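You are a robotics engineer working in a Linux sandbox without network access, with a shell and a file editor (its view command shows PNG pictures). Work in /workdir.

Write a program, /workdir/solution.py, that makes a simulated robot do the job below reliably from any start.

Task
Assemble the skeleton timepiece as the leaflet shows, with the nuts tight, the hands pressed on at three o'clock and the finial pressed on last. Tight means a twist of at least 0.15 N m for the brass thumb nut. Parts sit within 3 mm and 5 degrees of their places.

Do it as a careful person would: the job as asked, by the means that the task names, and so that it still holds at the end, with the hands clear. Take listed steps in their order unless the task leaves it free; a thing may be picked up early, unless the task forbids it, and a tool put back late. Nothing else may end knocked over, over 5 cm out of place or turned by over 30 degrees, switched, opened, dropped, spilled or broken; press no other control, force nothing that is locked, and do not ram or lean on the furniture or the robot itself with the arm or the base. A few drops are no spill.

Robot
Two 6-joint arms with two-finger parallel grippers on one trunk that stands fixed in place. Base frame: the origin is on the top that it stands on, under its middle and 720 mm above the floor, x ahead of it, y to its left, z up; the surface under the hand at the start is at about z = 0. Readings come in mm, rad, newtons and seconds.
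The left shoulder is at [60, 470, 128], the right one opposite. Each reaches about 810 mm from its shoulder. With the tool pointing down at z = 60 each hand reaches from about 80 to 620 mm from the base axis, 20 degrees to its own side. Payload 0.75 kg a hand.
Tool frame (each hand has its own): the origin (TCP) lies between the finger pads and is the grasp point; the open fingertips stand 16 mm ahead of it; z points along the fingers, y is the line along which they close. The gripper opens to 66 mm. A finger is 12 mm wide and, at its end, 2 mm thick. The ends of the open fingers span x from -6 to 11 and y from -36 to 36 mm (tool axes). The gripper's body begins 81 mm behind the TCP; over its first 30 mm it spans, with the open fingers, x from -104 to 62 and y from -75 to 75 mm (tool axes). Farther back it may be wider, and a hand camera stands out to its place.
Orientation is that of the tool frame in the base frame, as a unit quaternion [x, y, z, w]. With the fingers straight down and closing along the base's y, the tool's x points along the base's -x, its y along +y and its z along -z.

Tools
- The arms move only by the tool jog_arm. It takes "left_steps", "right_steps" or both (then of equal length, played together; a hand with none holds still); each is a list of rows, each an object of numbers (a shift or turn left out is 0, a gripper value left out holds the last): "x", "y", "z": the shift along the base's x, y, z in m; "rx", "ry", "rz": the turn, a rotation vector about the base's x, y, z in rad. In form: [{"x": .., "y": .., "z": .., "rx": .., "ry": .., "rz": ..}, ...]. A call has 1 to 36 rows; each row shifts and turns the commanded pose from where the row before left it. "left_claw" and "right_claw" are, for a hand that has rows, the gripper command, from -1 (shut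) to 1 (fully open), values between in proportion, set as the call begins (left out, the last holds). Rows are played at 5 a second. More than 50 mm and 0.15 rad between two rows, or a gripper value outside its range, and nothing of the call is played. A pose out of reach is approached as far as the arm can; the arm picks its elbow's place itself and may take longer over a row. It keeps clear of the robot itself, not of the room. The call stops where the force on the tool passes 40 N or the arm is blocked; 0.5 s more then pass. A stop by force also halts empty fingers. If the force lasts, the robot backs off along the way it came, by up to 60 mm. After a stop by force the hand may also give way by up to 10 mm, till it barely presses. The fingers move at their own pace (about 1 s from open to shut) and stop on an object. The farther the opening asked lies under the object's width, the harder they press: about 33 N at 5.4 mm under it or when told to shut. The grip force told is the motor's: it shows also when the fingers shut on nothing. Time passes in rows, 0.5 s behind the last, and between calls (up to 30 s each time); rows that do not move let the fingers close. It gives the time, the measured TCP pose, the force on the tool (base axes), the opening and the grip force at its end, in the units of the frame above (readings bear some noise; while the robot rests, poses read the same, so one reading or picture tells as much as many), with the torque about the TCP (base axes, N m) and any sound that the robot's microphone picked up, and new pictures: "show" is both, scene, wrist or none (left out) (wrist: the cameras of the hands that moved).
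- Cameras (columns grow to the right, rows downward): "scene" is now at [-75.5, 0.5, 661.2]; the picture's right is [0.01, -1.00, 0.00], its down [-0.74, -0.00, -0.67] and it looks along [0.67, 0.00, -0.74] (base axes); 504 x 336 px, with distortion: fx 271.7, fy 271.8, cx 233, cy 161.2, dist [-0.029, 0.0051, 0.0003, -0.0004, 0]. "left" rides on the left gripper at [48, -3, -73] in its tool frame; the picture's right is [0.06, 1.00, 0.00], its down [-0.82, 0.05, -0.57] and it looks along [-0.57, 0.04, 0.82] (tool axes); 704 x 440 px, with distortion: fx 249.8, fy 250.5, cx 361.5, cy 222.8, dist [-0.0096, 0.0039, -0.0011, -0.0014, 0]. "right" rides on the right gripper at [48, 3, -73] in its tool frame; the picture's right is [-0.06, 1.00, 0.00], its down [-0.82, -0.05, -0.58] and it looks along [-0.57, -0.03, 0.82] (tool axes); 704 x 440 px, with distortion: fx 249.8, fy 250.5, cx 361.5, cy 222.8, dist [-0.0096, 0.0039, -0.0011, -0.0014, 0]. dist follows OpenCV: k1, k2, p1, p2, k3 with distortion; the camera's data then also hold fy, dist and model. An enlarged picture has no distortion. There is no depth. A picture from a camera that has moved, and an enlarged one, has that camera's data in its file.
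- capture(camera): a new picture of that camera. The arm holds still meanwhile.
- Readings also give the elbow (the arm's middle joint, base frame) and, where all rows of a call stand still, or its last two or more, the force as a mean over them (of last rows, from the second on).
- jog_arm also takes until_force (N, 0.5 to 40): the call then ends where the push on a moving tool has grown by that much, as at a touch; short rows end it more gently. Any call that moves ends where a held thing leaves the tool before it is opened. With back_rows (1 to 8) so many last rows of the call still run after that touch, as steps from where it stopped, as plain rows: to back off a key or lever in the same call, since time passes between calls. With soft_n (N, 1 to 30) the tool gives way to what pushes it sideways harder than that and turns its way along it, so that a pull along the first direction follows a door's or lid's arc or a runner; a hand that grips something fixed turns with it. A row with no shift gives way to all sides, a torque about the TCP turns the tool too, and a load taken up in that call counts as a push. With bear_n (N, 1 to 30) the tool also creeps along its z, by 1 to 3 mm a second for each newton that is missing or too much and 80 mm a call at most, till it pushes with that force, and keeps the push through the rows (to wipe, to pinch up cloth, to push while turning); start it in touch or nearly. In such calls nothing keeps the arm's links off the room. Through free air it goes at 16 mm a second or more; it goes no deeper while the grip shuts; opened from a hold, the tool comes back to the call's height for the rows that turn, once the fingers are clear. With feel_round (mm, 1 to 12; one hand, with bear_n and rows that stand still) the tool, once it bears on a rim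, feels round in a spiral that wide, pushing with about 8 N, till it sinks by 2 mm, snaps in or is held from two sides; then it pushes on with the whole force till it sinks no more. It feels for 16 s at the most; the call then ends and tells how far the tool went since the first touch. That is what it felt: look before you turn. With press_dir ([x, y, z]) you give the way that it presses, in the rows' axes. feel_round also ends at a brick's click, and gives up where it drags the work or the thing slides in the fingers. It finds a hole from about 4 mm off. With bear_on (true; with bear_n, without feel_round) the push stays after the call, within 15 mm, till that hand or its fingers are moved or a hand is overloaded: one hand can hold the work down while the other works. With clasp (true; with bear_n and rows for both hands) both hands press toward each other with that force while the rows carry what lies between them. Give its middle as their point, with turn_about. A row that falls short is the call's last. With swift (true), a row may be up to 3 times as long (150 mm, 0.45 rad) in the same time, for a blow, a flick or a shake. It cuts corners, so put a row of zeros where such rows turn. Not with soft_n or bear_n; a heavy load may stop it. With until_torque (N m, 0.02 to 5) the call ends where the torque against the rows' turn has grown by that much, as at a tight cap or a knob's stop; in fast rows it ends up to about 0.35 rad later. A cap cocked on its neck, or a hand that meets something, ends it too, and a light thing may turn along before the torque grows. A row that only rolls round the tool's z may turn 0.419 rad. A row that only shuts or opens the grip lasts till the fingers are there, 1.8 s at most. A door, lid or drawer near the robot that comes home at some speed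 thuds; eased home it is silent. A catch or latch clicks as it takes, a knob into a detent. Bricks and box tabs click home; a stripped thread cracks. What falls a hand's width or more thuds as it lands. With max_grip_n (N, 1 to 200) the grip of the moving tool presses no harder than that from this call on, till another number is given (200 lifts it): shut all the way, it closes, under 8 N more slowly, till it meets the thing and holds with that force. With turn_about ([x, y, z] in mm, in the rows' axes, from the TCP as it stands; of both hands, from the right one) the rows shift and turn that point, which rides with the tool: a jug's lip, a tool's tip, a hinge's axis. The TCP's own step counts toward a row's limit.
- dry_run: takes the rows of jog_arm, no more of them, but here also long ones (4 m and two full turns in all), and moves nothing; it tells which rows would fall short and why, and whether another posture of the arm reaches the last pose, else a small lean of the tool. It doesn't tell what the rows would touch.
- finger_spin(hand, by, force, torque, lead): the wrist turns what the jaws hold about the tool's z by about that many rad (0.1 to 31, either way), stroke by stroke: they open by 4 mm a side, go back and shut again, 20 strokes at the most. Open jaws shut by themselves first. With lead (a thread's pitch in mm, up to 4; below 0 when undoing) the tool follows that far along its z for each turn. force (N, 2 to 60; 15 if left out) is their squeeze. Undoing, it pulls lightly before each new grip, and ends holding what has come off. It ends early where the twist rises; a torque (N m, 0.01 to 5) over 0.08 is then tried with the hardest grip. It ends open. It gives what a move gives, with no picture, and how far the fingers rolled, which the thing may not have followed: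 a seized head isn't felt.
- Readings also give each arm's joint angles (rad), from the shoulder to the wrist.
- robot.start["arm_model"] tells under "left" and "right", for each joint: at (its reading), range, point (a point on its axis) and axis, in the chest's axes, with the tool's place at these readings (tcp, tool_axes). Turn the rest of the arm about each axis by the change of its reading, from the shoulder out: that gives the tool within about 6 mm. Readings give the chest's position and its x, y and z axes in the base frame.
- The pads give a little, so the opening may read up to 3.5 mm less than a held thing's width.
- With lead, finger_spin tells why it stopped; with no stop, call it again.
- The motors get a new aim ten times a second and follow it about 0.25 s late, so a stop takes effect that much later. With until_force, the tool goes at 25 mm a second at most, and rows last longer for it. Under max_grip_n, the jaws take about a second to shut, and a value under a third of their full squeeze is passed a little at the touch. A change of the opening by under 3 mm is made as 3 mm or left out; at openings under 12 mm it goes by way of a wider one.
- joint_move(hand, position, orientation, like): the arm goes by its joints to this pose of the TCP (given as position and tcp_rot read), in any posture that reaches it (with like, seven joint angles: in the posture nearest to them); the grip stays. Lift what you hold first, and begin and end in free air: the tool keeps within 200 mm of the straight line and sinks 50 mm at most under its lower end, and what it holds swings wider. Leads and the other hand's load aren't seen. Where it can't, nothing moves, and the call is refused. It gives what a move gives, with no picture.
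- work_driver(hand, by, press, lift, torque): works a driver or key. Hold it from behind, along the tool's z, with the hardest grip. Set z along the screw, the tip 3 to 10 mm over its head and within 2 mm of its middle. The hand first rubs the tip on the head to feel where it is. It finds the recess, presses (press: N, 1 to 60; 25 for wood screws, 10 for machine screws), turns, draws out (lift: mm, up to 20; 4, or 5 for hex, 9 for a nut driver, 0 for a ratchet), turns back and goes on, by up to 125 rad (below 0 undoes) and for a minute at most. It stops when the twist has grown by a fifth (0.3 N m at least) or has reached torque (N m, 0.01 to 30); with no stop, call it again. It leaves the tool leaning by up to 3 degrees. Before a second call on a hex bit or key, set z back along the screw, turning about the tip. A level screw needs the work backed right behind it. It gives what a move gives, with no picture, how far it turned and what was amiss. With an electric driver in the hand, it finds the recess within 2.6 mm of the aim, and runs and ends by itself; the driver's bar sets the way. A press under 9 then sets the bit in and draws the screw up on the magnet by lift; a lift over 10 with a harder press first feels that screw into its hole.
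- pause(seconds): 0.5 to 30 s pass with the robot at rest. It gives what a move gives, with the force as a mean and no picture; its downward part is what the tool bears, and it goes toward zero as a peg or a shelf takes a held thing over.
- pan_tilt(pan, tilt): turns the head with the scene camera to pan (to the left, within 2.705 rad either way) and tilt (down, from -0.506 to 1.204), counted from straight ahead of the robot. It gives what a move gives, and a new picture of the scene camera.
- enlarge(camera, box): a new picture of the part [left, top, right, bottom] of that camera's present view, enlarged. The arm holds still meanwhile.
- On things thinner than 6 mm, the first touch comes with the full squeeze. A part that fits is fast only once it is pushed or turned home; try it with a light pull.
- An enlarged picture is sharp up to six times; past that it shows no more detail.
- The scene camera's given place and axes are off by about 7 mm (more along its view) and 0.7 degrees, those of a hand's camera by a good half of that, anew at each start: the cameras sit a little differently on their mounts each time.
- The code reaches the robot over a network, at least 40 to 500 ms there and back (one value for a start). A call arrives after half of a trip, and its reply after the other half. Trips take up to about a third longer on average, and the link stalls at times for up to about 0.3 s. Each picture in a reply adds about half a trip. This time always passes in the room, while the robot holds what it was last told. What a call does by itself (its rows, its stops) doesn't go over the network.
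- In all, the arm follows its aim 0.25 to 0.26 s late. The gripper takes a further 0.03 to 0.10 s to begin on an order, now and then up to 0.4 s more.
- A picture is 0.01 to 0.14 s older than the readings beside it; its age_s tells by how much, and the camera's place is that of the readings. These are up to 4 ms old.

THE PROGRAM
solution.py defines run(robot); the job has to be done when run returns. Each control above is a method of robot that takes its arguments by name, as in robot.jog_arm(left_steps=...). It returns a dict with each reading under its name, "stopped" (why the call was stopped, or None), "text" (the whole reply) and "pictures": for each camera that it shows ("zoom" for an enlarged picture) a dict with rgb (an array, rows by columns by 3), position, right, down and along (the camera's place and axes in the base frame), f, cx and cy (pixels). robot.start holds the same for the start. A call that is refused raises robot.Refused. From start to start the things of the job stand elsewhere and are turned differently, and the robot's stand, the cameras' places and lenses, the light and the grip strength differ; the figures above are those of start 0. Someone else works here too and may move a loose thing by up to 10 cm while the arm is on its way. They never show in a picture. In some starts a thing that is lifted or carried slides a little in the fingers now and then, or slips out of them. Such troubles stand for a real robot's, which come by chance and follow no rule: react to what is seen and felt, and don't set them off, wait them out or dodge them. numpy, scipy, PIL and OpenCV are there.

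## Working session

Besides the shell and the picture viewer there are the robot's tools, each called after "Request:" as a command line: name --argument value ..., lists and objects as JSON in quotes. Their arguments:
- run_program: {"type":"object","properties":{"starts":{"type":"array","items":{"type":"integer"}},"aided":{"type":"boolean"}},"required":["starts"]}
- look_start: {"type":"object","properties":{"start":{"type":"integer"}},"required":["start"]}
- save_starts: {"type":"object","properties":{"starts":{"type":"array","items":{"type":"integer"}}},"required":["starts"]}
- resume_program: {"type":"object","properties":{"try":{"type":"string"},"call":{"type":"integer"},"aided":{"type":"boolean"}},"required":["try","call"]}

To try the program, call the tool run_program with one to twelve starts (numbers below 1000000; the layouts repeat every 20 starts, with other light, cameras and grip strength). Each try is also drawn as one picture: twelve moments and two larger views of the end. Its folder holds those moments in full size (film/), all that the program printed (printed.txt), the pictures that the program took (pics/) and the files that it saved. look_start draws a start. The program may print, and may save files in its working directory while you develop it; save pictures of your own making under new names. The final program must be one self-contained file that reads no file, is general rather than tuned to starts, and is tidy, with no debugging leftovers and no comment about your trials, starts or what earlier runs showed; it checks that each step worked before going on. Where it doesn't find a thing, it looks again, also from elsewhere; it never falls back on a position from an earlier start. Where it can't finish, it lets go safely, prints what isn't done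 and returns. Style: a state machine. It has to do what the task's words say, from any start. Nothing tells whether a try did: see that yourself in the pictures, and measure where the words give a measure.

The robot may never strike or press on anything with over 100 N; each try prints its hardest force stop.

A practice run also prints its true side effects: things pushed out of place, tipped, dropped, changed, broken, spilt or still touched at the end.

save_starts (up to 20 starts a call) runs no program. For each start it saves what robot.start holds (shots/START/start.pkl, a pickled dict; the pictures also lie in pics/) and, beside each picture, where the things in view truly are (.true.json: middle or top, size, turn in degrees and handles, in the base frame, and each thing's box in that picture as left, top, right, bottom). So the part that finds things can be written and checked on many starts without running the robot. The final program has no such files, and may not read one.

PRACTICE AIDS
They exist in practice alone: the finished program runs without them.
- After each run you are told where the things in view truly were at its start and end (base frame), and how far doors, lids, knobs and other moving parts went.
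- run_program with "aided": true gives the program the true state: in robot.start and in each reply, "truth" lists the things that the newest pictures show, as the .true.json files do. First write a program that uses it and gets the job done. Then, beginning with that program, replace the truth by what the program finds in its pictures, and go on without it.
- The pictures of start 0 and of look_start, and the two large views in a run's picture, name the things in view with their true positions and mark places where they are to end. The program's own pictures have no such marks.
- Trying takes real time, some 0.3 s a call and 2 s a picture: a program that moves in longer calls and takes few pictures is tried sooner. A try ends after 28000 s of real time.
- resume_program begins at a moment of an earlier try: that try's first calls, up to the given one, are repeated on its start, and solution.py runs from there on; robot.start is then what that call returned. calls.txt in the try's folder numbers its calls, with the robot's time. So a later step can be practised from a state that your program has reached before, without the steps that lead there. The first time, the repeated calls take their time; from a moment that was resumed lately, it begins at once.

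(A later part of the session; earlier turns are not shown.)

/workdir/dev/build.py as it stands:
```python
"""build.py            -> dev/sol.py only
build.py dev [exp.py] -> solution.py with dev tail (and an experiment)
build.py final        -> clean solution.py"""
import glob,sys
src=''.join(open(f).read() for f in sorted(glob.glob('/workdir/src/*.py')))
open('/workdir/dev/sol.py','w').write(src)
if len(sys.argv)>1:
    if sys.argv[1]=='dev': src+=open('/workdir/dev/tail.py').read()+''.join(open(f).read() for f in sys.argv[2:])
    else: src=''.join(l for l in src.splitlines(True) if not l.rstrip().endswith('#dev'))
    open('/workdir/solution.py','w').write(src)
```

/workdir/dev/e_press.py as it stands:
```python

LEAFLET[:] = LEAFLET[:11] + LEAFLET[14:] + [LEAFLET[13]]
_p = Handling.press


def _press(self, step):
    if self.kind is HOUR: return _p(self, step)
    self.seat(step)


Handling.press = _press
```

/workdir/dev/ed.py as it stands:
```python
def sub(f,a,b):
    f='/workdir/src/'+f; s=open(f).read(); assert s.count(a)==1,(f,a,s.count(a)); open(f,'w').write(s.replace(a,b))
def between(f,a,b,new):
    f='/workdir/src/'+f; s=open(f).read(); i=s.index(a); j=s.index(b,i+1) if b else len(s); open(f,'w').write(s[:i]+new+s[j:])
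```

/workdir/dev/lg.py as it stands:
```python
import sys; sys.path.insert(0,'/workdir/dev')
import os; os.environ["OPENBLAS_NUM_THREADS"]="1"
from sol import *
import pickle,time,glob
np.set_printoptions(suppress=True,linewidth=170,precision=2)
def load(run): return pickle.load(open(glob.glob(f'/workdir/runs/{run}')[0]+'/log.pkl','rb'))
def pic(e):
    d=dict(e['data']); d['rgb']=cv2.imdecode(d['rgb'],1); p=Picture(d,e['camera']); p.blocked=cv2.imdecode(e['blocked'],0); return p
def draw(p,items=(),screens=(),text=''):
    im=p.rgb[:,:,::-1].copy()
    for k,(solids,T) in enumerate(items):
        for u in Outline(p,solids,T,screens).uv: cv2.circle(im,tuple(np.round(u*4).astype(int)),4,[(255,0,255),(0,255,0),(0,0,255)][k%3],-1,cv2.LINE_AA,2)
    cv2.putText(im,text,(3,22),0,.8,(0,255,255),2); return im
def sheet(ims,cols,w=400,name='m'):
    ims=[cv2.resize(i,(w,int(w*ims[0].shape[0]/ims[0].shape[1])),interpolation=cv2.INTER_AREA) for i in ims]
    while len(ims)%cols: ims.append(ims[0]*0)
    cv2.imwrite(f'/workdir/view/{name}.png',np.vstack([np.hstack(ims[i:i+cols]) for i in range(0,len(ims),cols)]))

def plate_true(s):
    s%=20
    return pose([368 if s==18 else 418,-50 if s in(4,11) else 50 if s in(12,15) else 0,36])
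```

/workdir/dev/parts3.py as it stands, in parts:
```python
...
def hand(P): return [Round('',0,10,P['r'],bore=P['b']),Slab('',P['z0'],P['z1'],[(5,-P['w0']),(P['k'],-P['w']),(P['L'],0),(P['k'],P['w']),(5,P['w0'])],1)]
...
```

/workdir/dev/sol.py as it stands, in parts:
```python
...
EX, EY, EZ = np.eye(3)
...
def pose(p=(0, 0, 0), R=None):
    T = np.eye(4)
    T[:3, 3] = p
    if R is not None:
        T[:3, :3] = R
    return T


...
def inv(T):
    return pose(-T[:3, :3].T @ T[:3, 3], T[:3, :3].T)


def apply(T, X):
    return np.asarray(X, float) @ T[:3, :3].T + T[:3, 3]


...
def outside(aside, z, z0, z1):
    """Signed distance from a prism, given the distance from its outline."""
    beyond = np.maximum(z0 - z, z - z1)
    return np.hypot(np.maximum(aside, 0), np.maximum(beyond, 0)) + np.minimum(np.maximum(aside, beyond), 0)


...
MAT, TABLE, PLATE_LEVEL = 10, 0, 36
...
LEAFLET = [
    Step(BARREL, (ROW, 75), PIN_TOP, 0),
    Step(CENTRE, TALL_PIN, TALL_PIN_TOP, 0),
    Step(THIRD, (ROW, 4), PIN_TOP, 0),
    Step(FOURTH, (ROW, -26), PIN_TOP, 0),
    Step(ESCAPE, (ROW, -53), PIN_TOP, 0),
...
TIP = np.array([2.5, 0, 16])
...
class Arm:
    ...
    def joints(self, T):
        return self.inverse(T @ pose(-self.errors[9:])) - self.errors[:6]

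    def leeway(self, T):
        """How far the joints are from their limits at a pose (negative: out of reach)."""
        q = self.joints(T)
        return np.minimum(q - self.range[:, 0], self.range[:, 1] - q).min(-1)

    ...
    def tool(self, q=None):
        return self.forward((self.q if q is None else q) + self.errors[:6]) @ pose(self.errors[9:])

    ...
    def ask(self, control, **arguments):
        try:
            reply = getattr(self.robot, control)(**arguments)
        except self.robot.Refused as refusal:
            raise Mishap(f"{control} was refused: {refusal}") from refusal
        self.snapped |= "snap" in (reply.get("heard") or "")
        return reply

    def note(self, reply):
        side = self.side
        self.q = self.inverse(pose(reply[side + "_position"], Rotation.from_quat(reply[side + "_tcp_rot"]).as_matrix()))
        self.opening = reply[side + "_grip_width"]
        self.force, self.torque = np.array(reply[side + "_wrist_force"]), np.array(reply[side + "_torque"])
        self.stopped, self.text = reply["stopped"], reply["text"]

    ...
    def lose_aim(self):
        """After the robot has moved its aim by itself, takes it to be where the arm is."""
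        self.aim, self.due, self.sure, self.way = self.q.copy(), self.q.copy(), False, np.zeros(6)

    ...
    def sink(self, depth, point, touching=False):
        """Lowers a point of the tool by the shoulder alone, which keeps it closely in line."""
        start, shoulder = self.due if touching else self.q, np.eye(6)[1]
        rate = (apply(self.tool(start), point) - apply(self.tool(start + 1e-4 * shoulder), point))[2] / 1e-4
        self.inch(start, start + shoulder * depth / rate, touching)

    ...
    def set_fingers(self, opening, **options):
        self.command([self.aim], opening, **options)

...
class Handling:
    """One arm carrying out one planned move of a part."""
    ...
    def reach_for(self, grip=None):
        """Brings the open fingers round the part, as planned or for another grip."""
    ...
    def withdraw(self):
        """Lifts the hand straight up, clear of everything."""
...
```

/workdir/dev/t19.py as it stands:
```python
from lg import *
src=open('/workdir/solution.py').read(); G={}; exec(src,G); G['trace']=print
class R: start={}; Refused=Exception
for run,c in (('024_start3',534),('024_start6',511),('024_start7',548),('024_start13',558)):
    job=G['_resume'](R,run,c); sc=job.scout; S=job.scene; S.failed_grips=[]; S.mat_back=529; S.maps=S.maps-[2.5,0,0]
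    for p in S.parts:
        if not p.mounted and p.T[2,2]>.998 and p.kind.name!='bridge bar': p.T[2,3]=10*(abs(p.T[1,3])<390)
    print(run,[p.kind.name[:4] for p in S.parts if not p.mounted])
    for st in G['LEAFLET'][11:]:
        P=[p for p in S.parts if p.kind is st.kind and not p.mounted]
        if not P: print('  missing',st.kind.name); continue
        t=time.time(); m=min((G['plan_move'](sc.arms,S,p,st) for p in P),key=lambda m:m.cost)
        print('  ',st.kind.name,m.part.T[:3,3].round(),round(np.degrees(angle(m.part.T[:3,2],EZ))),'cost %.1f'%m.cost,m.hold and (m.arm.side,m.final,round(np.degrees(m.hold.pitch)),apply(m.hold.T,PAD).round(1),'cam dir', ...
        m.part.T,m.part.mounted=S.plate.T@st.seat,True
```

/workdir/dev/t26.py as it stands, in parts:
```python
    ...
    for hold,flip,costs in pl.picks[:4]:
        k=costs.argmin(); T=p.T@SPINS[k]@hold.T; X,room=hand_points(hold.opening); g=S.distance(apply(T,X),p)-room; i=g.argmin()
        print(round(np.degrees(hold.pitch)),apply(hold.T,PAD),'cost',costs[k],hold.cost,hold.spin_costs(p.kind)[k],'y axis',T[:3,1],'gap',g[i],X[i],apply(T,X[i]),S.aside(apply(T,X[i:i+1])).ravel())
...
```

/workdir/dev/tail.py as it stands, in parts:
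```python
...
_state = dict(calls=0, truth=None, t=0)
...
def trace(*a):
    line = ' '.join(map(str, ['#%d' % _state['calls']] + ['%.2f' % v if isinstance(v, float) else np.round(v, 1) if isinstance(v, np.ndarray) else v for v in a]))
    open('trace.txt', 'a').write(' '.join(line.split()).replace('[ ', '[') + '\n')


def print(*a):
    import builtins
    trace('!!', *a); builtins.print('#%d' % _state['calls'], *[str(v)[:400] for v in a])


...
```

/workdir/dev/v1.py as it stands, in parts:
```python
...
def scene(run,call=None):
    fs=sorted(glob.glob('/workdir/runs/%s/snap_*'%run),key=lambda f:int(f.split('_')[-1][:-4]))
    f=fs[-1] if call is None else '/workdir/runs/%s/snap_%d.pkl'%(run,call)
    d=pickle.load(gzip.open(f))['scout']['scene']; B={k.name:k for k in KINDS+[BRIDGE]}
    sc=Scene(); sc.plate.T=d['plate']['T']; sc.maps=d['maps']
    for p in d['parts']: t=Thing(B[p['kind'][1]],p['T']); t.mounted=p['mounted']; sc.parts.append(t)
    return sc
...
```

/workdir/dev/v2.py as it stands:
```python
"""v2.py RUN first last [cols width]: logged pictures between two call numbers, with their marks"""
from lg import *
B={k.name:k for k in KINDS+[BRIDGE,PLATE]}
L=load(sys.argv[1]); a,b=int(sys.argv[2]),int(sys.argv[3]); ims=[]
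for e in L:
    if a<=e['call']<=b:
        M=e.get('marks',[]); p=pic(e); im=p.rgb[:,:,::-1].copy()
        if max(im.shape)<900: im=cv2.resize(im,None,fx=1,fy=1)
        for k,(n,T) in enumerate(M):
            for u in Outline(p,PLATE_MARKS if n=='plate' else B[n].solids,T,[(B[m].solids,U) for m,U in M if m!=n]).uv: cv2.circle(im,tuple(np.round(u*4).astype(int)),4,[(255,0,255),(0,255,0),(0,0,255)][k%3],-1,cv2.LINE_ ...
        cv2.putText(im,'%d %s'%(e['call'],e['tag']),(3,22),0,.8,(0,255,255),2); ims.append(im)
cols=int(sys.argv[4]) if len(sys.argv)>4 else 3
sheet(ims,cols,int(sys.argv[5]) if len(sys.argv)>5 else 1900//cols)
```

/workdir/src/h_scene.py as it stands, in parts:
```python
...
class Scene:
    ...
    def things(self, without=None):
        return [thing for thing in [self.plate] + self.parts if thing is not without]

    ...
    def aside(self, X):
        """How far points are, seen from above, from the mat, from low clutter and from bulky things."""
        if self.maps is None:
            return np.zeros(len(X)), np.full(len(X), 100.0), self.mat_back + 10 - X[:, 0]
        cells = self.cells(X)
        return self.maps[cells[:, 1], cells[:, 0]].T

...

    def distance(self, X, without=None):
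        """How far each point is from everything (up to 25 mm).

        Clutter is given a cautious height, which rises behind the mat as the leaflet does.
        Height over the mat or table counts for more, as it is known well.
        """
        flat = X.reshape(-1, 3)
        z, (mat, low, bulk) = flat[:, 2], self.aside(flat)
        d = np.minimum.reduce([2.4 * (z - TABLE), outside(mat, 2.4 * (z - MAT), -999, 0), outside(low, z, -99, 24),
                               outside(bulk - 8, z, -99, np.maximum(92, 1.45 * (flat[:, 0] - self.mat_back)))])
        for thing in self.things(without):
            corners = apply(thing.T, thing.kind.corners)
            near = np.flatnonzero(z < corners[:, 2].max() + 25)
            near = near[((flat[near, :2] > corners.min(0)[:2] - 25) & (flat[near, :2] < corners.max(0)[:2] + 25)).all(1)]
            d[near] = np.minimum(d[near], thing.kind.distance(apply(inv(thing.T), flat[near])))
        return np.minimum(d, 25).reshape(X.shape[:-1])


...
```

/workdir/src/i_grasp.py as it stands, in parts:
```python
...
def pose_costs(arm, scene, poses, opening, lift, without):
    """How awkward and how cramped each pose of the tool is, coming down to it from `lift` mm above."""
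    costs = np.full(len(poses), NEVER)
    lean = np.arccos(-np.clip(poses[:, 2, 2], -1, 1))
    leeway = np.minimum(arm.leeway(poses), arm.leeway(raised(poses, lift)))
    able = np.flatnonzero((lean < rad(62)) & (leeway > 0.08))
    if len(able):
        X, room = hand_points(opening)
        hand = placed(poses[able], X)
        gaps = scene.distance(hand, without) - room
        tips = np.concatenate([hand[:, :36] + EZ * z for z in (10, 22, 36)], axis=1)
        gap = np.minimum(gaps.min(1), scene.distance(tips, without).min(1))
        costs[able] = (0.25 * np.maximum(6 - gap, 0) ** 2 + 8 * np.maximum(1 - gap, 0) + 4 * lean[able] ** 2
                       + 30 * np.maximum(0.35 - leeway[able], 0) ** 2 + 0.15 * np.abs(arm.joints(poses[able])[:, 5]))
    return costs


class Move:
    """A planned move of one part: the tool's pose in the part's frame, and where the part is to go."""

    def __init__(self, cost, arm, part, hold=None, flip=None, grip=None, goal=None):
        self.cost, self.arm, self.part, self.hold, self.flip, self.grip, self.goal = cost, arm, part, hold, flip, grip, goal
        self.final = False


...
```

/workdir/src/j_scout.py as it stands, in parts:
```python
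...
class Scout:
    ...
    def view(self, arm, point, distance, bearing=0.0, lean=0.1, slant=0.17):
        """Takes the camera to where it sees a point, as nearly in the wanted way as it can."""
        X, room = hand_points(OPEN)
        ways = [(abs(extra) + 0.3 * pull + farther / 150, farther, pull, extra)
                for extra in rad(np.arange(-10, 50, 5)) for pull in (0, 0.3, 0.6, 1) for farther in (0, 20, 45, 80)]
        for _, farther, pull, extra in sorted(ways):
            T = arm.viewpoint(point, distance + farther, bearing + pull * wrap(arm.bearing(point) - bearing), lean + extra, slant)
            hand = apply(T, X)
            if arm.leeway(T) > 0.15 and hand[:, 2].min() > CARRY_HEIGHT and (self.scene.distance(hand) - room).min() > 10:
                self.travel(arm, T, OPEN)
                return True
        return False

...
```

```bash
cd /workdir/dev && python - <<'E'
from ed import *
between('h_scene.py',"    def distance(self, X, without","        for thing in self.things(without):",'''    def distances(self, X, without=None):
        """How far each point is from everything (up to 25 mm), and how far from bulky things if they stand upright.

        Bulky things rise behind the mat at least as steeply as the leaflet. Height over the mat
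        or the table counts for more than other distances, as it is known better.
        """
        flat = X.reshape(-1, 3)
        z, (mat, low, bulk) = flat[:, 2], self.aside(flat)
        d = np.minimum.reduce([2.4 * (z - TABLE), outside(mat, 2.4 * (z - MAT), -999, 0), outside(low, z, -99, 24),
                               np.maximum(bulk - 8, 0.57 * z - 0.82 * (flat[:, 0] - self.mat_back))])
''')
sub('h_scene.py',"        return np.minimum(d, 25).reshape(X.shape[:-1])","        return np.stack([np.minimum(d, 25), outside(bulk - 8, z, -99, 93)]).reshape(2, *X.shape[:-1])")
between('i_grasp.py',"        gaps = scene.distance(hand","class Move:",'''        tips = np.concatenate([hand[:, :36] + EZ * z for z in (10, 22, 36)], axis=1)
        gaps = np.minimum((scene.distances(hand, without) - room).min(2), scene.distances(tips, without).min(2))
        sure, possible = 0.25 * np.maximum(6 - gaps, 0) ** 2 + 8 * np.maximum(1 - gaps, 0)
        costs[able] = (sure + np.minimum(possible, 28) + 4 * lean[able] ** 2 + 30 * np.maximum(0.35 - leeway[able], 0) ** 2
                       + 0.15 * np.abs(arm.joints(poses[able])[:, 5]))
    return costs


''')
sub('j_scout.py',"self.scene.distance(hand)","self.scene.distances(hand)")
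E
grep -n "\.distance(" ../src/*.py | grep -v "solid\.\|kind\."; sed -i 's/S.distance(apply(T,X),p)/S.distances(apply(T,X),p)[0]/g' t26.py; python build.py dev; python t26.py | grep "cost\|   V" | head -30;  python t19.py | grep -E "hand|finial"
```

```text
0 [2.2 0.  9. ] cost 49.750585952772255 7.714553294057309 7.0 y axis [ 1.   -0.04  0.  ] gap 0.9521534092446231 [ 62.  75. -81.] [ 587.78 -342.51  102.02] [ 53.21 149.   -47.14]
-10 [2.17 0.   8.62] cost 51.47950597449967 7.714553294057309 0.2984317311653308 y axis [ 0.97 -0.24  0.  ] gap 0.17714292526245118 [  8. -13.  13.] [ 498.52 -389.99    8.59] [  0.36 101.3   42.86]
10 [2.17 0.   9.38] cost 52.943127643184475 7.714553294057309 12.0 y axis [0.99 0.15 0.  ] gap 1.6057141494750977 [ 8. 13. 13.] [ 522.72 -391.41    7.44] [ 1.79 95.09 18.57]
0 [0. 0. 9.] cost 54.75760716061848 4.414553294057308 7.0 y axis [ 1.   -0.04  0.  ] gap 0.17714292526245118 [  8. -13.  13.] [ 497.59 -390.35    8.  ] [  0.36 101.58  44.29]
   V [0. 0. 9.] x axis [0.04 1.   0.  ] 7.0 [43.34] gap 0.2 [  8. -13.  13.] [ 497.59 -390.35    8.  ] [  0.36 101.58  44.29]
   V [0. 0. 9.] x axis [-0.15  0.99  0.  ] 12.0 [173.61] gap -9.6 [-104.   75.  -81.] [ 600.6  -490.35  101.98] [120.82  48.83 -25.97]
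   V [0. 0. 9.] x axis [-0.04 -1.   -0.  ] 7.0 [54.39] gap -0.8 [-104.  -75.  -81.] [ 589.96 -293.36  102.04] [ 56.07 181.67 -48.57]
   V [0. 0. 9.] x axis [ 0.15 -0.99 -0.  ] 12.0 [89.76] gap -3.7 [ 62. -75. -81.] [ 593.48 -443.89  101.99] [ 80.92  64.25 -53.14]
   V [-2.2  0.   9. ] x axis [0.04 1.   0.  ] 7.0 [59.44] gap -1.3 [  8. -13.  13.] [ 497.69 -388.15    8.  ] [ -1.07 103.01  44.26]
   V [-2.2  0.   9. ] x axis [-0.15  0.99  0.  ] 12.0 [169.31] gap -9.3 [-104.   75.  -81.] [ 600.27 -488.17  101.98] [119.68  49.11 -27.11]
   V [-2.2  0.   9. ] x axis [-0.04 -1.   -0.  ] 7.0 [53.49] gap -0.7 [-104.  -75.  -81.] [ 589.86 -295.56  102.04] [ 56.07 181.1  -48.57]
   V [-2.2  0.   9. ] x axis [ 0.15 -0.99 -0.  ] 12.0 [93.31] gap -4.0 [ 62. -75. -81.] [ 593.81 -446.07  101.99] [ 82.92  64.52 -54.29]
   V [2.2 0.  9. ] x axis [0.04 1.   0.  ] 7.0 [35.04] gap 1.0 [ 62.  75. -81.] [ 587.78 -342.51  102.02] [ 53.21 149.   -47.14]
   V [2.2 0.  9. ] x axis [-0.15  0.99  0.  ] 12.0 [177.95] gap -9.9 [-104.   75.  -81.] [ 600.93 -492.52  101.98] [123.96  49.7  -23.97]
   V [2.2 0.  9. ] x axis [-0.04 -1.   -0.  ] 7.0 [94.6] gap -4.1 [-3.45 13.   13.  ] [ 497.71 -387.7     8.  ] [ -3.93 104.43  43.98]
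   V [2.2 0.  9. ] x axis [ 0.15 -0.99 -0.  ] 12.0 [106.06] gap -5.0 [ -3.45 -13.    13.  ] [ 521.95 -386.39    8.  ] [ -5.36 101.08  19.42]
-10 [0. 0. 9.] cost 44.731467437368714 4.414553294057308 0.0 y axis [-0.98 -0.18  0.  ] gap 0.46154271571951 [ 62. -75. -81.] [ 594.56 -428.12  110.92] [ 78.27  93.91 -51.43]
20 [0. 0. 9.] cost 46.91664750161225 4.414553294057308 0.0 y axis [ 0.98  0.18 -0.  ] gap 0.2984338670225881 [ 62.  75. -81.] [ 570.52 -300.19   76.04] [ 43.21 143.26 -25.71]
-20 [2.07 0.   8.25] cost 48.28020742471943 7.714553294057309 7.0 y axis [ 0.92 -0.39 -0.  ] gap 1.6057141494750977 [  8. -13.  13.] [ 502.4  -391.99    9.19] [  1.79 102.44  41.43]
20 [2.07 0.   9.75] cost 48.963496658584745 7.714553294057309 0.0 y axis [ 0.98  0.18 -0.  ] gap 0.41416899895292403 [ 62.  75. -81.] [ 570.9  -302.22   76.79] [ 44.64 146.4  -27.14]
   V [0. 0. 9.] x axis [0.01 1.   0.  ] 7.0 [42.66] gap 0.2 [ 62.  75. -81.] [ 588.64 -341.55  102.  ] [ 61.79 175.86 -45.71]
   V [0. 0. 9.] x axis [-0.01 -1.   -0.  ] 7.0 [47.09] gap -0.2 [-104.  -75.  -81.] [ 589.13 -294.56  102.  ] [ 61.79 149.91 -44.29]
   V [-2.2  0.   9. ] x axis [0.01 1.   0.  ] 7.0 [42.87] gap 0.2 [ 62.  75. -81.] [ 588.66 -339.35  102.  ] [ 61.79 177.29 -45.71]
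   V [-2.2  0.   9. ] x axis [-0.01 -1.   -0.  ] 7.0 [46.88] gap -0.2 [-104.  -75.  -81.] [ 589.11 -296.76  102.  ] [ 61.79 152.18 -44.29]
   V [2.2 0.  9. ] x axis [0.01 1.   0.  ] 7.0 [42.45] gap 0.3 [ 62.  75. -81.] [ 588.61 -343.75  102.  ] [ 61.79 173.01 -45.71]
   V [2.2 0.  9. ] x axis [-0.01 -1.   -0.  ] 7.0 [47.3] gap -0.2 [-104.  -75.  -81.] [ 589.16 -292.36  102.  ] [ 61.79 148.77 -44.29]
   hour hand [ 369. -213.   10.] 0 cost 4.9 ('right', False, 0, array([0., 0., 9.]), 'cam dir', 22) 18.2s
   minute hand [ 510. -396.    0.] 0 cost 49.8 ('right', False, 0, array([2.2, 0. , 9. ]), 'cam dir', -146) 17.3s
   finial [ 489. -321.   10.] 0 cost 6.0 ('right', True, 20, array([0., 0., 8.]), 'cam dir', -158) 3.4s
  missing hour hand
   minute hand [ 513. -400.    0.] 0 cost 45.2 ('right', False, -10, array([0., 0., 9.]), 'cam dir', 22) 16.3s
   finial [ 475. -323.   10.] 0 cost 5.6 ('right', True, 20, array([0., 0., 8.]), 'cam dir', -158) 3.3s
   hour hand [ 504. -180.   10.] 0 cost 6.5 ('right', False, -20, array([0., 0., 9.]), 'cam dir', -68) 11.6s
   minute hand [ 428. -224.   10.] 0 cost 8.0 ('right', True, -30, array([0., 0., 9.]), 'cam dir', 22) 2.9s
   finial [ 514. -332.   10.] 0 cost 5.8 ('right', True, 20, array([0., 0., 8.]), 'cam dir', -169) 2.9s
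   hour hand [ 423. -169.   10.] 0 cost 16.1 ('right', True, 30, array([0., 0., 9.]), 'cam dir', -11) 11.6s
   minute hand [ 479. -274.   10.] 0 cost 8.5 ('right', True, -30, array([0., 0., 9.]), 'cam dir', 22) 2.7s
   finial [ 449. -320.   10.] 0 cost 5.8 ('right', True, 20, array([0., 0., 8.]), 'cam dir', -158) 3.6s
```

```bash
cd /workdir/dev && sed -i 's/0.82 \* (flat\[:, 0\] - self.mat_back))/0.82 * (flat[:, 0] - self.mat_back - 8))/' ../src/h_scene.py && cat resume.txt stop.txt && python build.py dev e_press.py
```

```text
024_start3 489
99 11
```

Request:
resume_program --try "024_start3" --call 489 --aided true

```text
start 3: the program ran to its end; ended at 1086 s after 337 calls; force stops 1, the hardest at 40 N; side effects: ck tip is still touched; picture: runs/035_start3/film.png
truly, at the start (base frame, mm): mainspring barrel middle [521.0, 343.0, 32.0], turned 81.0 degrees; center wheel middle [361.0, 331.0, 32.0], turned -102.0 degrees; third wheel middle [440.0, 265.0, 32.0], turned -180.0 degrees; fourth wheel middle [468.0, 183.0, 32.0], turned 139.0 degrees; escape wheel middle [234.0, 163.0, 32.0], turned -163.0 degrees; pallet anchor middle [346.0, 191.0, 32.0], turned 37.0 degrees; brass pillar middle [306.0, 335.0, 33.0], turned -90.0 degrees; brass pillar middle [211.0, 112.0, 33.0], turned 12.0 degrees; bridge bar middle [281.0, 0.0, 24.0], turned -90.0 degrees; clock face middle [412.0, -378.0, 18.0], turned 155.0 degrees; bell stem middle [448.0, -209.0, 35.0], turned 77.0 degrees; steel bell middle [481.0, -270.0, 20.0], turned -90.0 degrees; brass thumb nut middle [326.0, -190.0, 17.0], turned -90.0 degrees; brass thumb nut middle [326.0, -260.0, 17.0], turned -90.0 degrees; brass thumb nut middle [316.0, -330.0, 17.0],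 turned -90.0 degrees; short hour pointer middle [366.0, -209.0, 15.0], turned 63.0 degrees
truly, at the end (base frame, mm): mainspring barrel middle [396.0, 74.0, 58.0], turned 11.0 degrees; center wheel middle [396.0, 37.0, 58.0], turned -118.0 degrees; third wheel middle [396.0, 3.0, 58.0], turned -24.0 degrees; fourth wheel middle [396.0, -27.0, 58.0], turned 100.0 degrees; escape wheel middle [395.0, -53.0, 58.0], turned 0.0 degrees; pallet anchor middle [396.0, -73.0, 58.0], turned -90.0 degrees; brass pillar middle [396.0, -106.0, 59.0], turned -76.0 degrees; brass pillar middle [396.0, 118.0, 59.0], turned 148.0 degrees; bridge bar middle [396.0, 5.0, 85.0], turned -90.0 degrees; clock face middle [396.0, 37.0, 92.0], turned -90.0 degrees; bell stem middle [456.0, -50.0, 61.0], turned 71.0 degrees; steel bell middle [456.0, -51.0, 78.0], turned -52.0 degrees; brass thumb nut middle [326.0, -260.0, 17.0], turned -90.0 degrees; brass thumb nut middle [316.0, -330.0, 17.0], turned -90.0 degrees; short hour pointer middle [396.0, 32.0, 104.0], turned -90.0 degrees; long minute pointer middle [406.0, 37.0, 114.0], turned -94.0 degrees
#826 step 15, tamp: stopped in row 1 (right hand): the force on the tool passed its limit at 40 N (the readings are from after the stop); the commanded pose is now the measured one
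#826 calls 826 pictures 92 robot time 1085.8 wall 1386 cpu 111
```

```bash
cd /workdir && awk -F'[# ]' '$2>=600' runs/035_start3/trace.txt
```

```text
#601 offset [-0.2 0.1 6.1] tilt [-0.1 -0.1 0.1] [1.1 1.3 -1.7]
#603 offset [0.5 -0.4 -3. ] tilt [-0.5 -1. -0.1] [-9.5 -14. -1.8]
#603 stir
#605 offset [0.1 1.8 -11.2] tilt [-0.9 -1.4 0.1] [-0.6 0.6 0.2]
#607 offset [0.3 0.9 -16.4] tilt [0.3 0.4 0.1] [12.3 18.4 2.1]
#608 check 0.74 [-0.7 0.2 11.4] [0.4 0.4 0.1] [([396.0, 32.0, 117.0], -90.0, 1)]
#610 offset [-0. 1.1 -23.2] tilt [0.3 0.2 0.4] [-0.3 0. 2. ]
#611 check 0.79 [-1.1 -0.1 3.6] [0.2 0.1 0.7] [([395.0, 32.0, 109.0], -90.0, 1)]
#613 offset [0.3 1.2 -24.9] tilt [0.3 0.1 0.4] [-2.2 -2.6 2.3]
#614 push 3 sunk 3.00 force [-1.8 -1.9 3.7] [([396.0, 32.0, 105.0], -90.0, 1)]
#615 check 0.83 [-0.7 0.3 -0.2] [0. 0. 0.7] [([396.0, 32.0, 105.0], -90.0, 1)]
#616 push 6 sunk 3.31 force [6.2 9.2 11.5] [([396.0, 32.0, 105.0], -90.0, 1)]
#617 check 0.82 [-0.9 0.6 -0.4] [0.2 0. 0.5] [([396.0, 32.0, 105.0], -90.0, 1)]
#618 push 9 sunk 3.27 force [-3.3 -4.5 6.2] [([396.0, 32.0, 105.0], -90.0, 1)]
#619 check 0.80 [-0.6 0.4 -0.3] [0.2 -0.1 0.8] [([396.0, 32.0, 105.0], -90.0, 1)]
#620 push 12 sunk 3.29 force [-0.3 1. 10. ] [([396.0, 32.0, 105.0], -90.0, 1)]
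#621 check 0.86 [-0.6 0.4 -0.5] [0.1 -0.1 0.8] [([396.0, 32.0, 105.0], -90.0, 1)]
#622 sound ['heard: snap'] {'heard': 'snap'}
#622 push 15 sunk 4.35 force [2.5 5.7 14.2] [([396.0, 32.0, 104.0], -90.0, 0)]
#626 plate 0.92 171 [0.6 0.9 -1.4] [0. -0. -0.2]
#626 check 0.84 [-0.6 0.2 -0.2] [0.1 -0.1 0.5] [([396.0, 32.0, 104.0], -90.0, 0)]
#627 == minute hand right relay cost 45.26 pitch 0 h 9.00
#630 find 0.81 [508.9 -396.9 1.4] [-1.5 -0.5 1.2] 0.35
#632 find 0.78 [509.1 -397. 1.1] [0.2 -0.1 -0.3] 0.51
#636 shut 10.80 12.40 [-0.3 0.7 0.2] [-3. -1. -0.3]
#641 held 0.82 pad [0. 0.1 -0. ] turn [0. -0.1 -1.5] opening 10.80
#647 == minute hand right final cost 8.40 pitch -30 h 9.00
#650 find 0.88 [267.4 -219.9 9.4] [-2.6 0.1 -0.6] 0.35
#652 find 0.90 [267.9 -220. 9.5] [0.5 -0.1 0.1] 0.30
#656 shut 10.50 12.40 [-0.8 -0.5 0.4] [-0.9 -2.8 0.6]
#658 held 0.87 pad [2.5 -0.1 -0.1] turn [-0.5 0.3 0.8] opening 10.50
#661 held 0.88 pad [-0.2 -0.1 0.6] turn [0.4 -0.3 0. ] opening 10.50
#661 plate 0.86 215 [0. 0.5 -1. ] [-0.1 -0. -0.5]
#661 offset [0.9 1.6 24.8] tilt [0.7 0.3 0.3] [-0.9 -3. -5.3]
#663 held 0.88 pad [0.1 0.1 -0.6] turn [0.4 -0.1 0.3] opening 10.50
#663 offset [1.3 1.2 10.7] tilt [1.2 0.3 0. ] [5.9 10.4 3.5]
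#665 offset [0.4 -1.9 8.5] tilt [-0.6 0.2 0.7] [-2.2 -4.2 -0.9]
#667 offset [0.4 0.7 8.8] tilt [-0.2 -0.1 0.7] [-1.6 -3.6 0.3]
#669 offset [0. -0.2 8.4] tilt [-0.6 0.1 0.4] [-0.8 -3.3 -0.4]
#671 offset [-0.4 -0.2 -14.9] tilt [-2.3 1.3 0.2] [-5.8 -14.4 -2.2]
#673 offset [0.4 0.7 -16.5] tilt [-0.3 -0. 0.1] [5.8 12.3 3.5]
#674 check 0.92 [0.3 0.8 1.3] [-0.2 -0. 0.1] [([406.0, 38.0, 115.0], -90.0, 1)]
#678 check 0.92 [-0.4 0.2 0.9] [-0.2 0. 0.6] [([405.0, 38.0, 115.0], -89.0, 0)]
#682 find 0.94 [401.8 39.1 108.7] [-0.2 -0.4 0.1] 0.26
#684 find 0.90 [402.1 39.3 109.2] [0.3 0.2 0.4] 0.23
#690 push 3 sunk 0.47 force [0.2 -0.3 6.1] [([406.0, 38.0, 116.0], -91.0, 7)]
#691 push 6 sunk 1.26 force [2.3 3.1 10.6] [([406.0, 37.0, 116.0], -92.0, 7)]
#692 push 9 sunk 1.45 force [3.6 4.5 13.6] [([406.0, 37.0, 116.0], -92.0, 7)]
#693 push 12 sunk 1.51 force [7. 8. 16.9] [([406.0, 37.0, 116.0], -93.0, 7)]
#694 sound ['heard: snap'] {'heard': 'snap'}
#694 push 15 sunk 3.50 force [4.6 5.8 21. ] [([406.0, 37.0, 115.0], -94.0, 4)]
#700 plate 0.84 113 [2.6 -0.1 -2.4] [-0.3 -0.2 -0.5]
#700 check 0.87 [-0.6 0. 1.2] [0.1 0.3 -3.6] [([406.0, 37.0, 114.0], -94.0, 0)]
#701 == finial right final cost 4.82 pitch 20 h 5.67
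#704 find 0.90 [489.3 -322.1 11.5] [0.2 -0.9 -0.1] 0.12
#706 find 0.83 [489.2 -322.5 11.8] [-0.1 -0.5 0.3] 0.19
#709 shut 11.90 13.00 [-1. 0.7 -0.3] [-1.6 -0.3 2.6]
#714 held 0.79 pad [-0.1 -0.2 0.5] turn [-0.1 0.9 0. ] opening 11.90
#714 plate 0.81 365 [1. -0.8 -0.3] [0.3 0.2 -0.1]
#714 offset [4.3 -1. 20.8] tilt [-0.5 0.9 -0.7] [12.5 19. 4.7]
#716 offset [-1.7 0.7 8.3] tilt [-0.2 -0.1 0.5] [10.7 18.7 2.9]
#718 offset [-4.8 2.4 8.7] tilt [0.7 -0.2 1. ] [-5.1 -10.2 -5. ]
#720 offset [-2.9 2.2 6.3] tilt [0.4 -0.3 0.8] [-8.7 -13.3 -4.6]
#722 offset [-2. 3.7 1. ] tilt [0.4 0.3 0.5] [-8.6 -12.7 1.3]
#722 blocked; bias [-0.6 -0.8 1. ]
#724 offset [-2.6 2.6 6. ] tilt [0.4 0.2 0.5] [5.5 8.1 -0.4]
#726 offset [0.5 -0.5 6.4] tilt [-0.4 -0.1 -0.5] [-2.4 -3.9 -3.1]
#728 offset [0.7 0.2 7. ] tilt [-0.5 -0.1 -0.5] [3.4 5.1 0.4]
#730 offset [-0.2 0.7 7.2] tilt [-0.2 -0.1 -0.5] [5.3 7.7 1.9]
#732 offset [-0.5 0.3 -5.4] tilt [-0.7 1.3 -0.6] [-1.6 -4.4 2.4]
#734 offset [-0.4 -0.1 -5.3] tilt [0.2 -0.5 -0.3] [10.9 18.3 2.8]
#738 check 0.81 [-0.8 -0.1 3.3] [-0.4 0.2 0. ] []
#742 find 0.82 [403.2 38.4 121.7] [0.4 0.6 0. ] 0.58
#744 find 0.75 [402.9 37.8 121.4] [-0.3 -0.6 -0.3] 0.65
#756 push 3 sunk 3.72 force [-3.3 -5.3 1.8] []
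#757 push 6 sunk 4.10 force [-3.1 -2. 6.5] []
#758 push 9 sunk 4.84 force [-0.8 0. 10.7] []
#759 push 12 sunk 4.84 force [5. 7.4 16.1] []
#760 push 15 sunk 4.69 force [-4.6 -7.4 12. ] []
#761 push 18 sunk 4.72 force [-5.5 -8.1 14.2] []
#762 push 21 sunk 4.47 force [-2.5 -4.1 17.7] []
#763 push 24 sunk 4.60 force [-1. -2.3 22.1] []
#764 push 27 sunk 4.60 force [-4.4 -8.1 22.9] []
#770 plate 1.13 88 [2. -0.3 -1.8] [-0.4 -0.1 -0.7]
#770 check 0.73 [-0.6 0.4 3.2] [-0.1 -0.3 0. ] []
#774 find 0.82 [403. 38.3 121.3] [-0.7 -0.1 1.5] 0.42
#776 find 0.76 [402.6 37.6 121.4] [-0.5 -0.7 0.1] 0.51
#786 push 3 sunk 3.01 force [1.3 0.8 4.3] []
#787 push 6 sunk 3.99 force [-7.2 -13.6 2.4] []
#788 push 9 sunk 3.97 force [2.5 3.4 11.4] []
#789 push 12 sunk 4.10 force [-2.9 -6.8 10.2] []
#790 push 15 sunk 4.08 force [5.7 9.6 18.8] []
#791 push 18 sunk 4.06 force [-2.3 -4.2 16.4] []
#792 push 21 sunk 4.05 force [5.3 7.6 22.8] []
#793 push 24 sunk 3.95 force [-1. -2.3 21.8] []
#794 push 27 sunk 3.95 force [11.8 17.8 32.3] []
#800 plate 1.10 89 [1.7 -0.4 -2.1] [-0.4 -0. -0.6]
#800 check 0.73 [-0.5 0.7 3.2] [0. -0.3 0. ] []
#804 find 0.85 [402.8 38.4 121.4] [-0.5 -0.2 1.9] 0.41
#806 find 0.77 [402.5 38. 121.2] [-0.3 -0.4 -0.2] 0.54
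#818 push 3 sunk 1.33 force [-4.4 -7.4 2.3] []
#819 push 6 sunk 1.50 force [1.4 1.6 8.3] []
#820 push 9 sunk 2.27 force [5.3 8.9 14.3] []
#821 push 12 sunk 2.09 force [-5.2 -7.4 10. ] []
#822 push 15 sunk 2.15 force [2.3 3.7 16. ] []
#823 push 18 sunk 2.27 force [7.9 12.2 22.2] []
#824 push 21 sunk 2.27 force [8.6 14.3 25.5] []
#825 push 24 sunk 1.99 force [-5.2 -9.8 18.2] []
#826 !! stopped jog_arm stopped in row 1 (right hand): the force on the tool passed its limit at 40 N (the readings are from after the stop); the commanded pose is now the me
#826 !! step 15, tamp: stopped in row 1 (right hand): the force on the tool passed its limit at 40 N (the readings are from after the stop); the commanded pose is now the measured one
#826 !! calls 826 pictures 92 robot time 1085.80 wall 1386 cpu 111
```

```bash
cd /workdir/dev && python v2.py 035_start3 730 780 3 640; python - <<'E'
from lg import *
for e in load('035_start3'):
    if e['call']>=700: print(e['call'],e['tag'],[(t['name'],t['centre'],t['tilt']) for t in e['truth'] if 'finial' in t['name'] or 'tip' in t['name']])
E
```

```text
700 see_seated []
704 find_part [('brass finial', [486.0, -321.0, 17.0], 0)]
706 find_part [('brass finial', [486.0, -321.0, 17.0], 0)]
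711 lift [('brass finial', [484.0, -322.0, 151.0], 0)]
714 sight []
716 sight []
718 sight []
720 sight []
722 sight []
724 sight []
726 sight []
728 sight []
730 sight []
732 sight []
734 sight []
738 see_seated []
742 find_part []
744 find_part []
770 see_seated []
774 find_part []
776 find_part []
800 see_seated []
804 find_part []
806 find_part []
```

View /workdir/view/m.png

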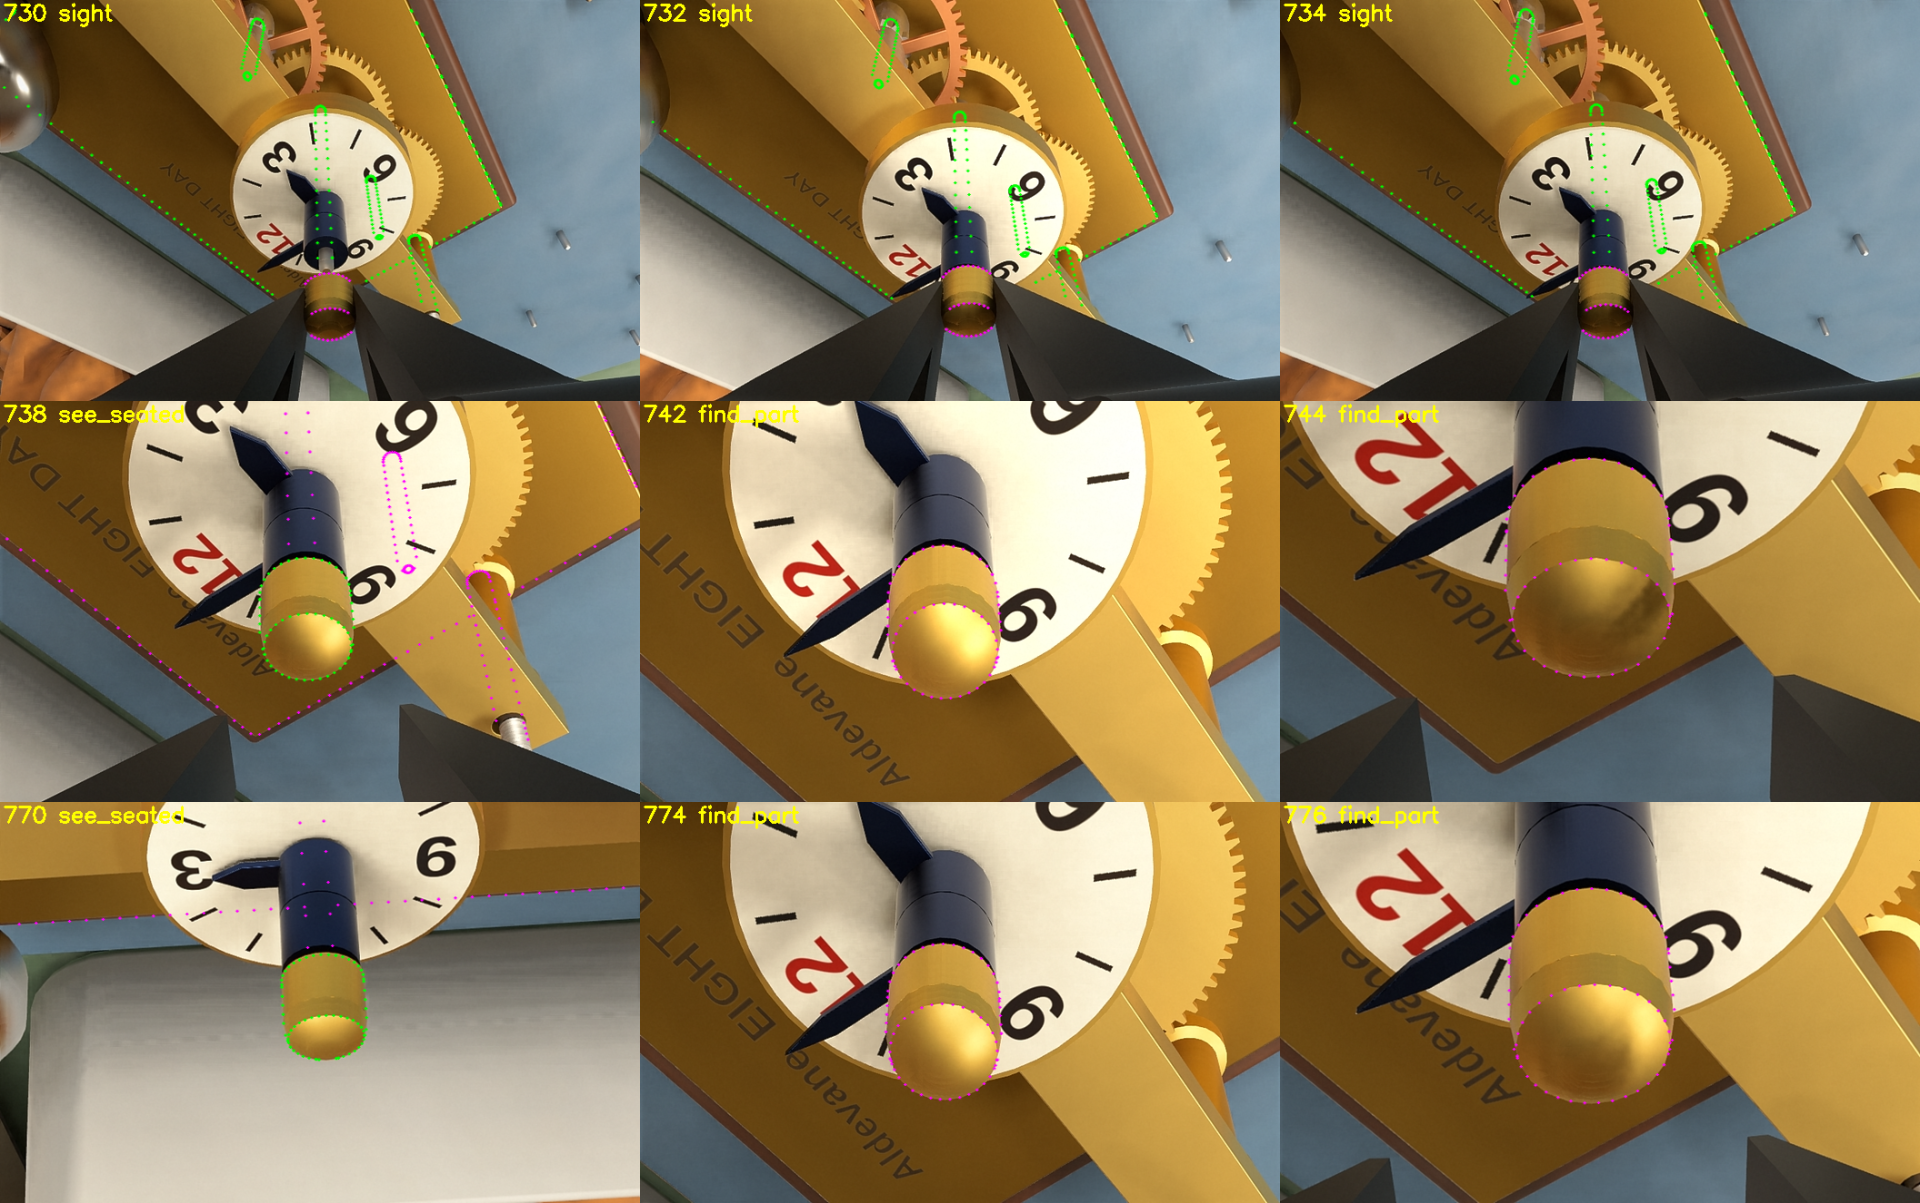

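```bash
cd /workdir && python - <<'E'
import cv2
im=cv2.imread('runs/035_start3/film.png'); print(im.shape)
cv2.imwrite('view/m.png',cv2.resize(im[600:,640:],None,fx=2,fy=2))
E
ls view | head -50; tail -5 runs/035_start3/calls.txt | cut -c1-400
```

```text
(1000, 1280, 3)
all_left.png
all_right.png
all_scene.png
m.png
m1.png
m2.png
n.png
822 1081.8 s jog_arm
823 1082.7 s jog_arm
824 1083.6 s jog_arm
825 1084.5 s jog_arm
826 1085.8 s jog_arm
```

View /workdir/view/m.png

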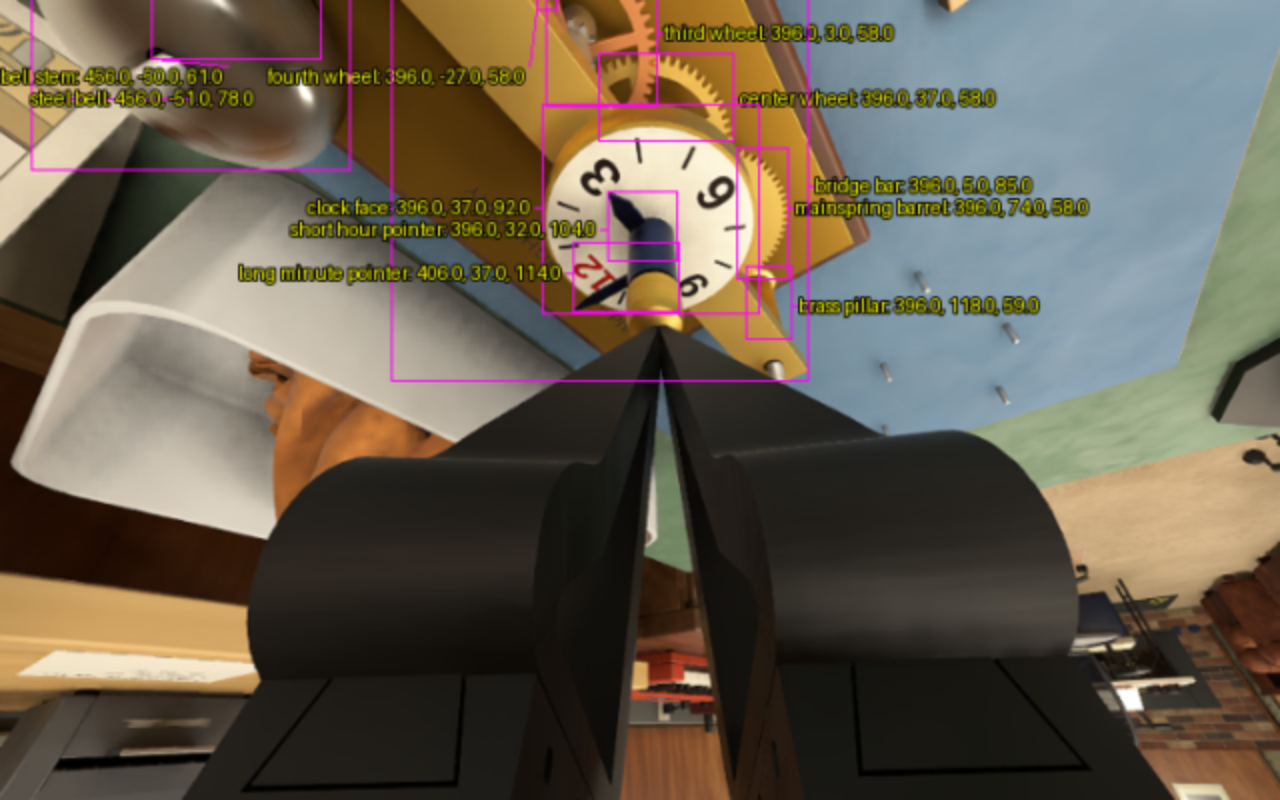

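```bash
cd /workdir/dev && head -3 ../runs/024_start3/snaps.txt && cat > e_fin.py <<'E'

LEAFLET[:] = [LEAFLET[17]]
def _tf(): return [(t['centre'], t['tilt']) for t in _state['truth'] or [] if 'finial' in t['name']]
def _tamp(self, step):
    arm, corner = self.arm, TIP + EX * np.clip(20 * self.hold.pitch, -4, 4)
    self.withdraw()
    self.reach_for(pose(EZ * (self.kind.height + 3), self.planned_grip[:3, :3]) @ pose(-corner))
    arm.set_fingers(0)
    arm.sink(apply(inv(self.part.T) @ arm.tool(), corner)[2] - self.kind.height + 1, corner)
    row = dict(x=0., y=0., z=0.)
    for f in (6, 12, 18, 22, 26, 30, 30):
        try:
            r = arm.ask('jog_arm', **{arm.side + '_steps': [row] * 12}, bear_n=f, press_dir=[0, 0, -1], show='wrist')
        except Mishap as m:
            trace('refused', str(m)); r = arm.ask('jog_arm', **{arm.side + '_steps': [row] * 12}, bear_n=f, show='wrist')
        arm.note(r); arm.lose_aim()
        trace('bear', f, apply(inv(self.part.T) @ arm.tool(), corner), arm.force, _tf(), arm.stopped, r['text'][:300] if f == 6 else '')
        if arm.snapped or arm.stopped: break
    arm.sink(-15, corner)
    arm.set_fingers(self.hold.opening)
    self.done_tamp = True
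Handling.tamp = _tamp
MAX_REGRIPS = 1
E
echo "024_start3 $(head -1 ../runs/024_start3/snaps.txt | cut -d' ' -f1)" > resume.txt; echo "99 0" > stop.txt; cat resume.txt; python build.py dev e_fin.py
```

```text
123 choose 0
135 align 0
158 choose 1
024_start3 123
```

Request:
resume_program --try "024_start3" --call 123 --aided true

```text
start 3: the program ran to its end; ended at 198 s after 38 calls; force stops 0; side effects: none; picture: runs/036_start3/film.png
truly, at the start (base frame, mm): mainspring barrel middle [521.0, 343.0, 32.0], turned 81.0 degrees; center wheel middle [361.0, 331.0, 32.0], turned -102.0 degrees; third wheel middle [440.0, 265.0, 32.0], turned -180.0 degrees; fourth wheel middle [468.0, 183.0, 32.0], turned 139.0 degrees; escape wheel middle [234.0, 163.0, 32.0], turned -163.0 degrees; pallet anchor middle [346.0, 191.0, 32.0], turned 37.0 degrees; brass pillar middle [306.0, 335.0, 33.0], turned -90.0 degrees; brass pillar middle [211.0, 112.0, 33.0], turned 12.0 degrees; bridge bar middle [281.0, 0.0, 24.0], turned -90.0 degrees; clock face middle [412.0, -378.0, 18.0], turned 155.0 degrees; bell stem middle [448.0, -209.0, 35.0], turned 77.0 degrees; steel bell middle [481.0, -270.0, 20.0], turned -90.0 degrees; brass thumb nut middle [326.0, -190.0, 17.0], turned -90.0 degrees; brass thumb nut middle [326.0, -260.0, 17.0], turned -90.0 degrees; brass thumb nut middle [316.0, -330.0, 17.0], turned -90.0 degrees; short hour pointer middle [366.0, -209.0, 15.0], turned 63.0 degrees
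truly, at the end (base frame, mm): mainspring barrel middle [521.0, 343.0, 32.0], turned 81.0 degrees; center wheel middle [361.0, 331.0, 32.0], turned -102.0 degrees; fourth wheel middle [468.0, 183.0, 32.0], turned 139.0 degrees; escape wheel middle [234.0, 163.0, 32.0], turned -163.0 degrees; pallet anchor middle [346.0, 191.0, 32.0], turned 37.0 degrees; brass pillar middle [306.0, 335.0, 33.0], turned -90.0 degrees; bridge bar middle [281.0, 0.0, 24.0], turned -90.0 degrees; bell stem middle [448.0, -209.0, 35.0], turned 77.0 degrees; steel bell middle [481.0, -270.0, 20.0], turned -90.0 degrees; brass thumb nut middle [326.0, -190.0, 17.0], turned -90.0 degrees; brass thumb nut middle [326.0, -260.0, 17.0], turned -90.0 degrees; short hour pointer middle [366.0, -209.0, 15.0], turned 63.0 degrees; brass finial middle [395.0, 38.0, 125.0], turned 109.0 degrees; timepiece back plate middle [418.0, 0.0, 68.0], turned -90.0 degrees; clock job board middle [366.0, 0.0, 12.0], turned -90.0 degrees; small wash tub middle [644.0, 100.0, 45.0], turned -90.0 degrees
#161 step 1, press: stopped in row 1 (right hand): the held thing left the tool; the commanded pose is now the measured one
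#161 calls 161 pictures 12 robot time 197.8 wall 135 cpu 8
```

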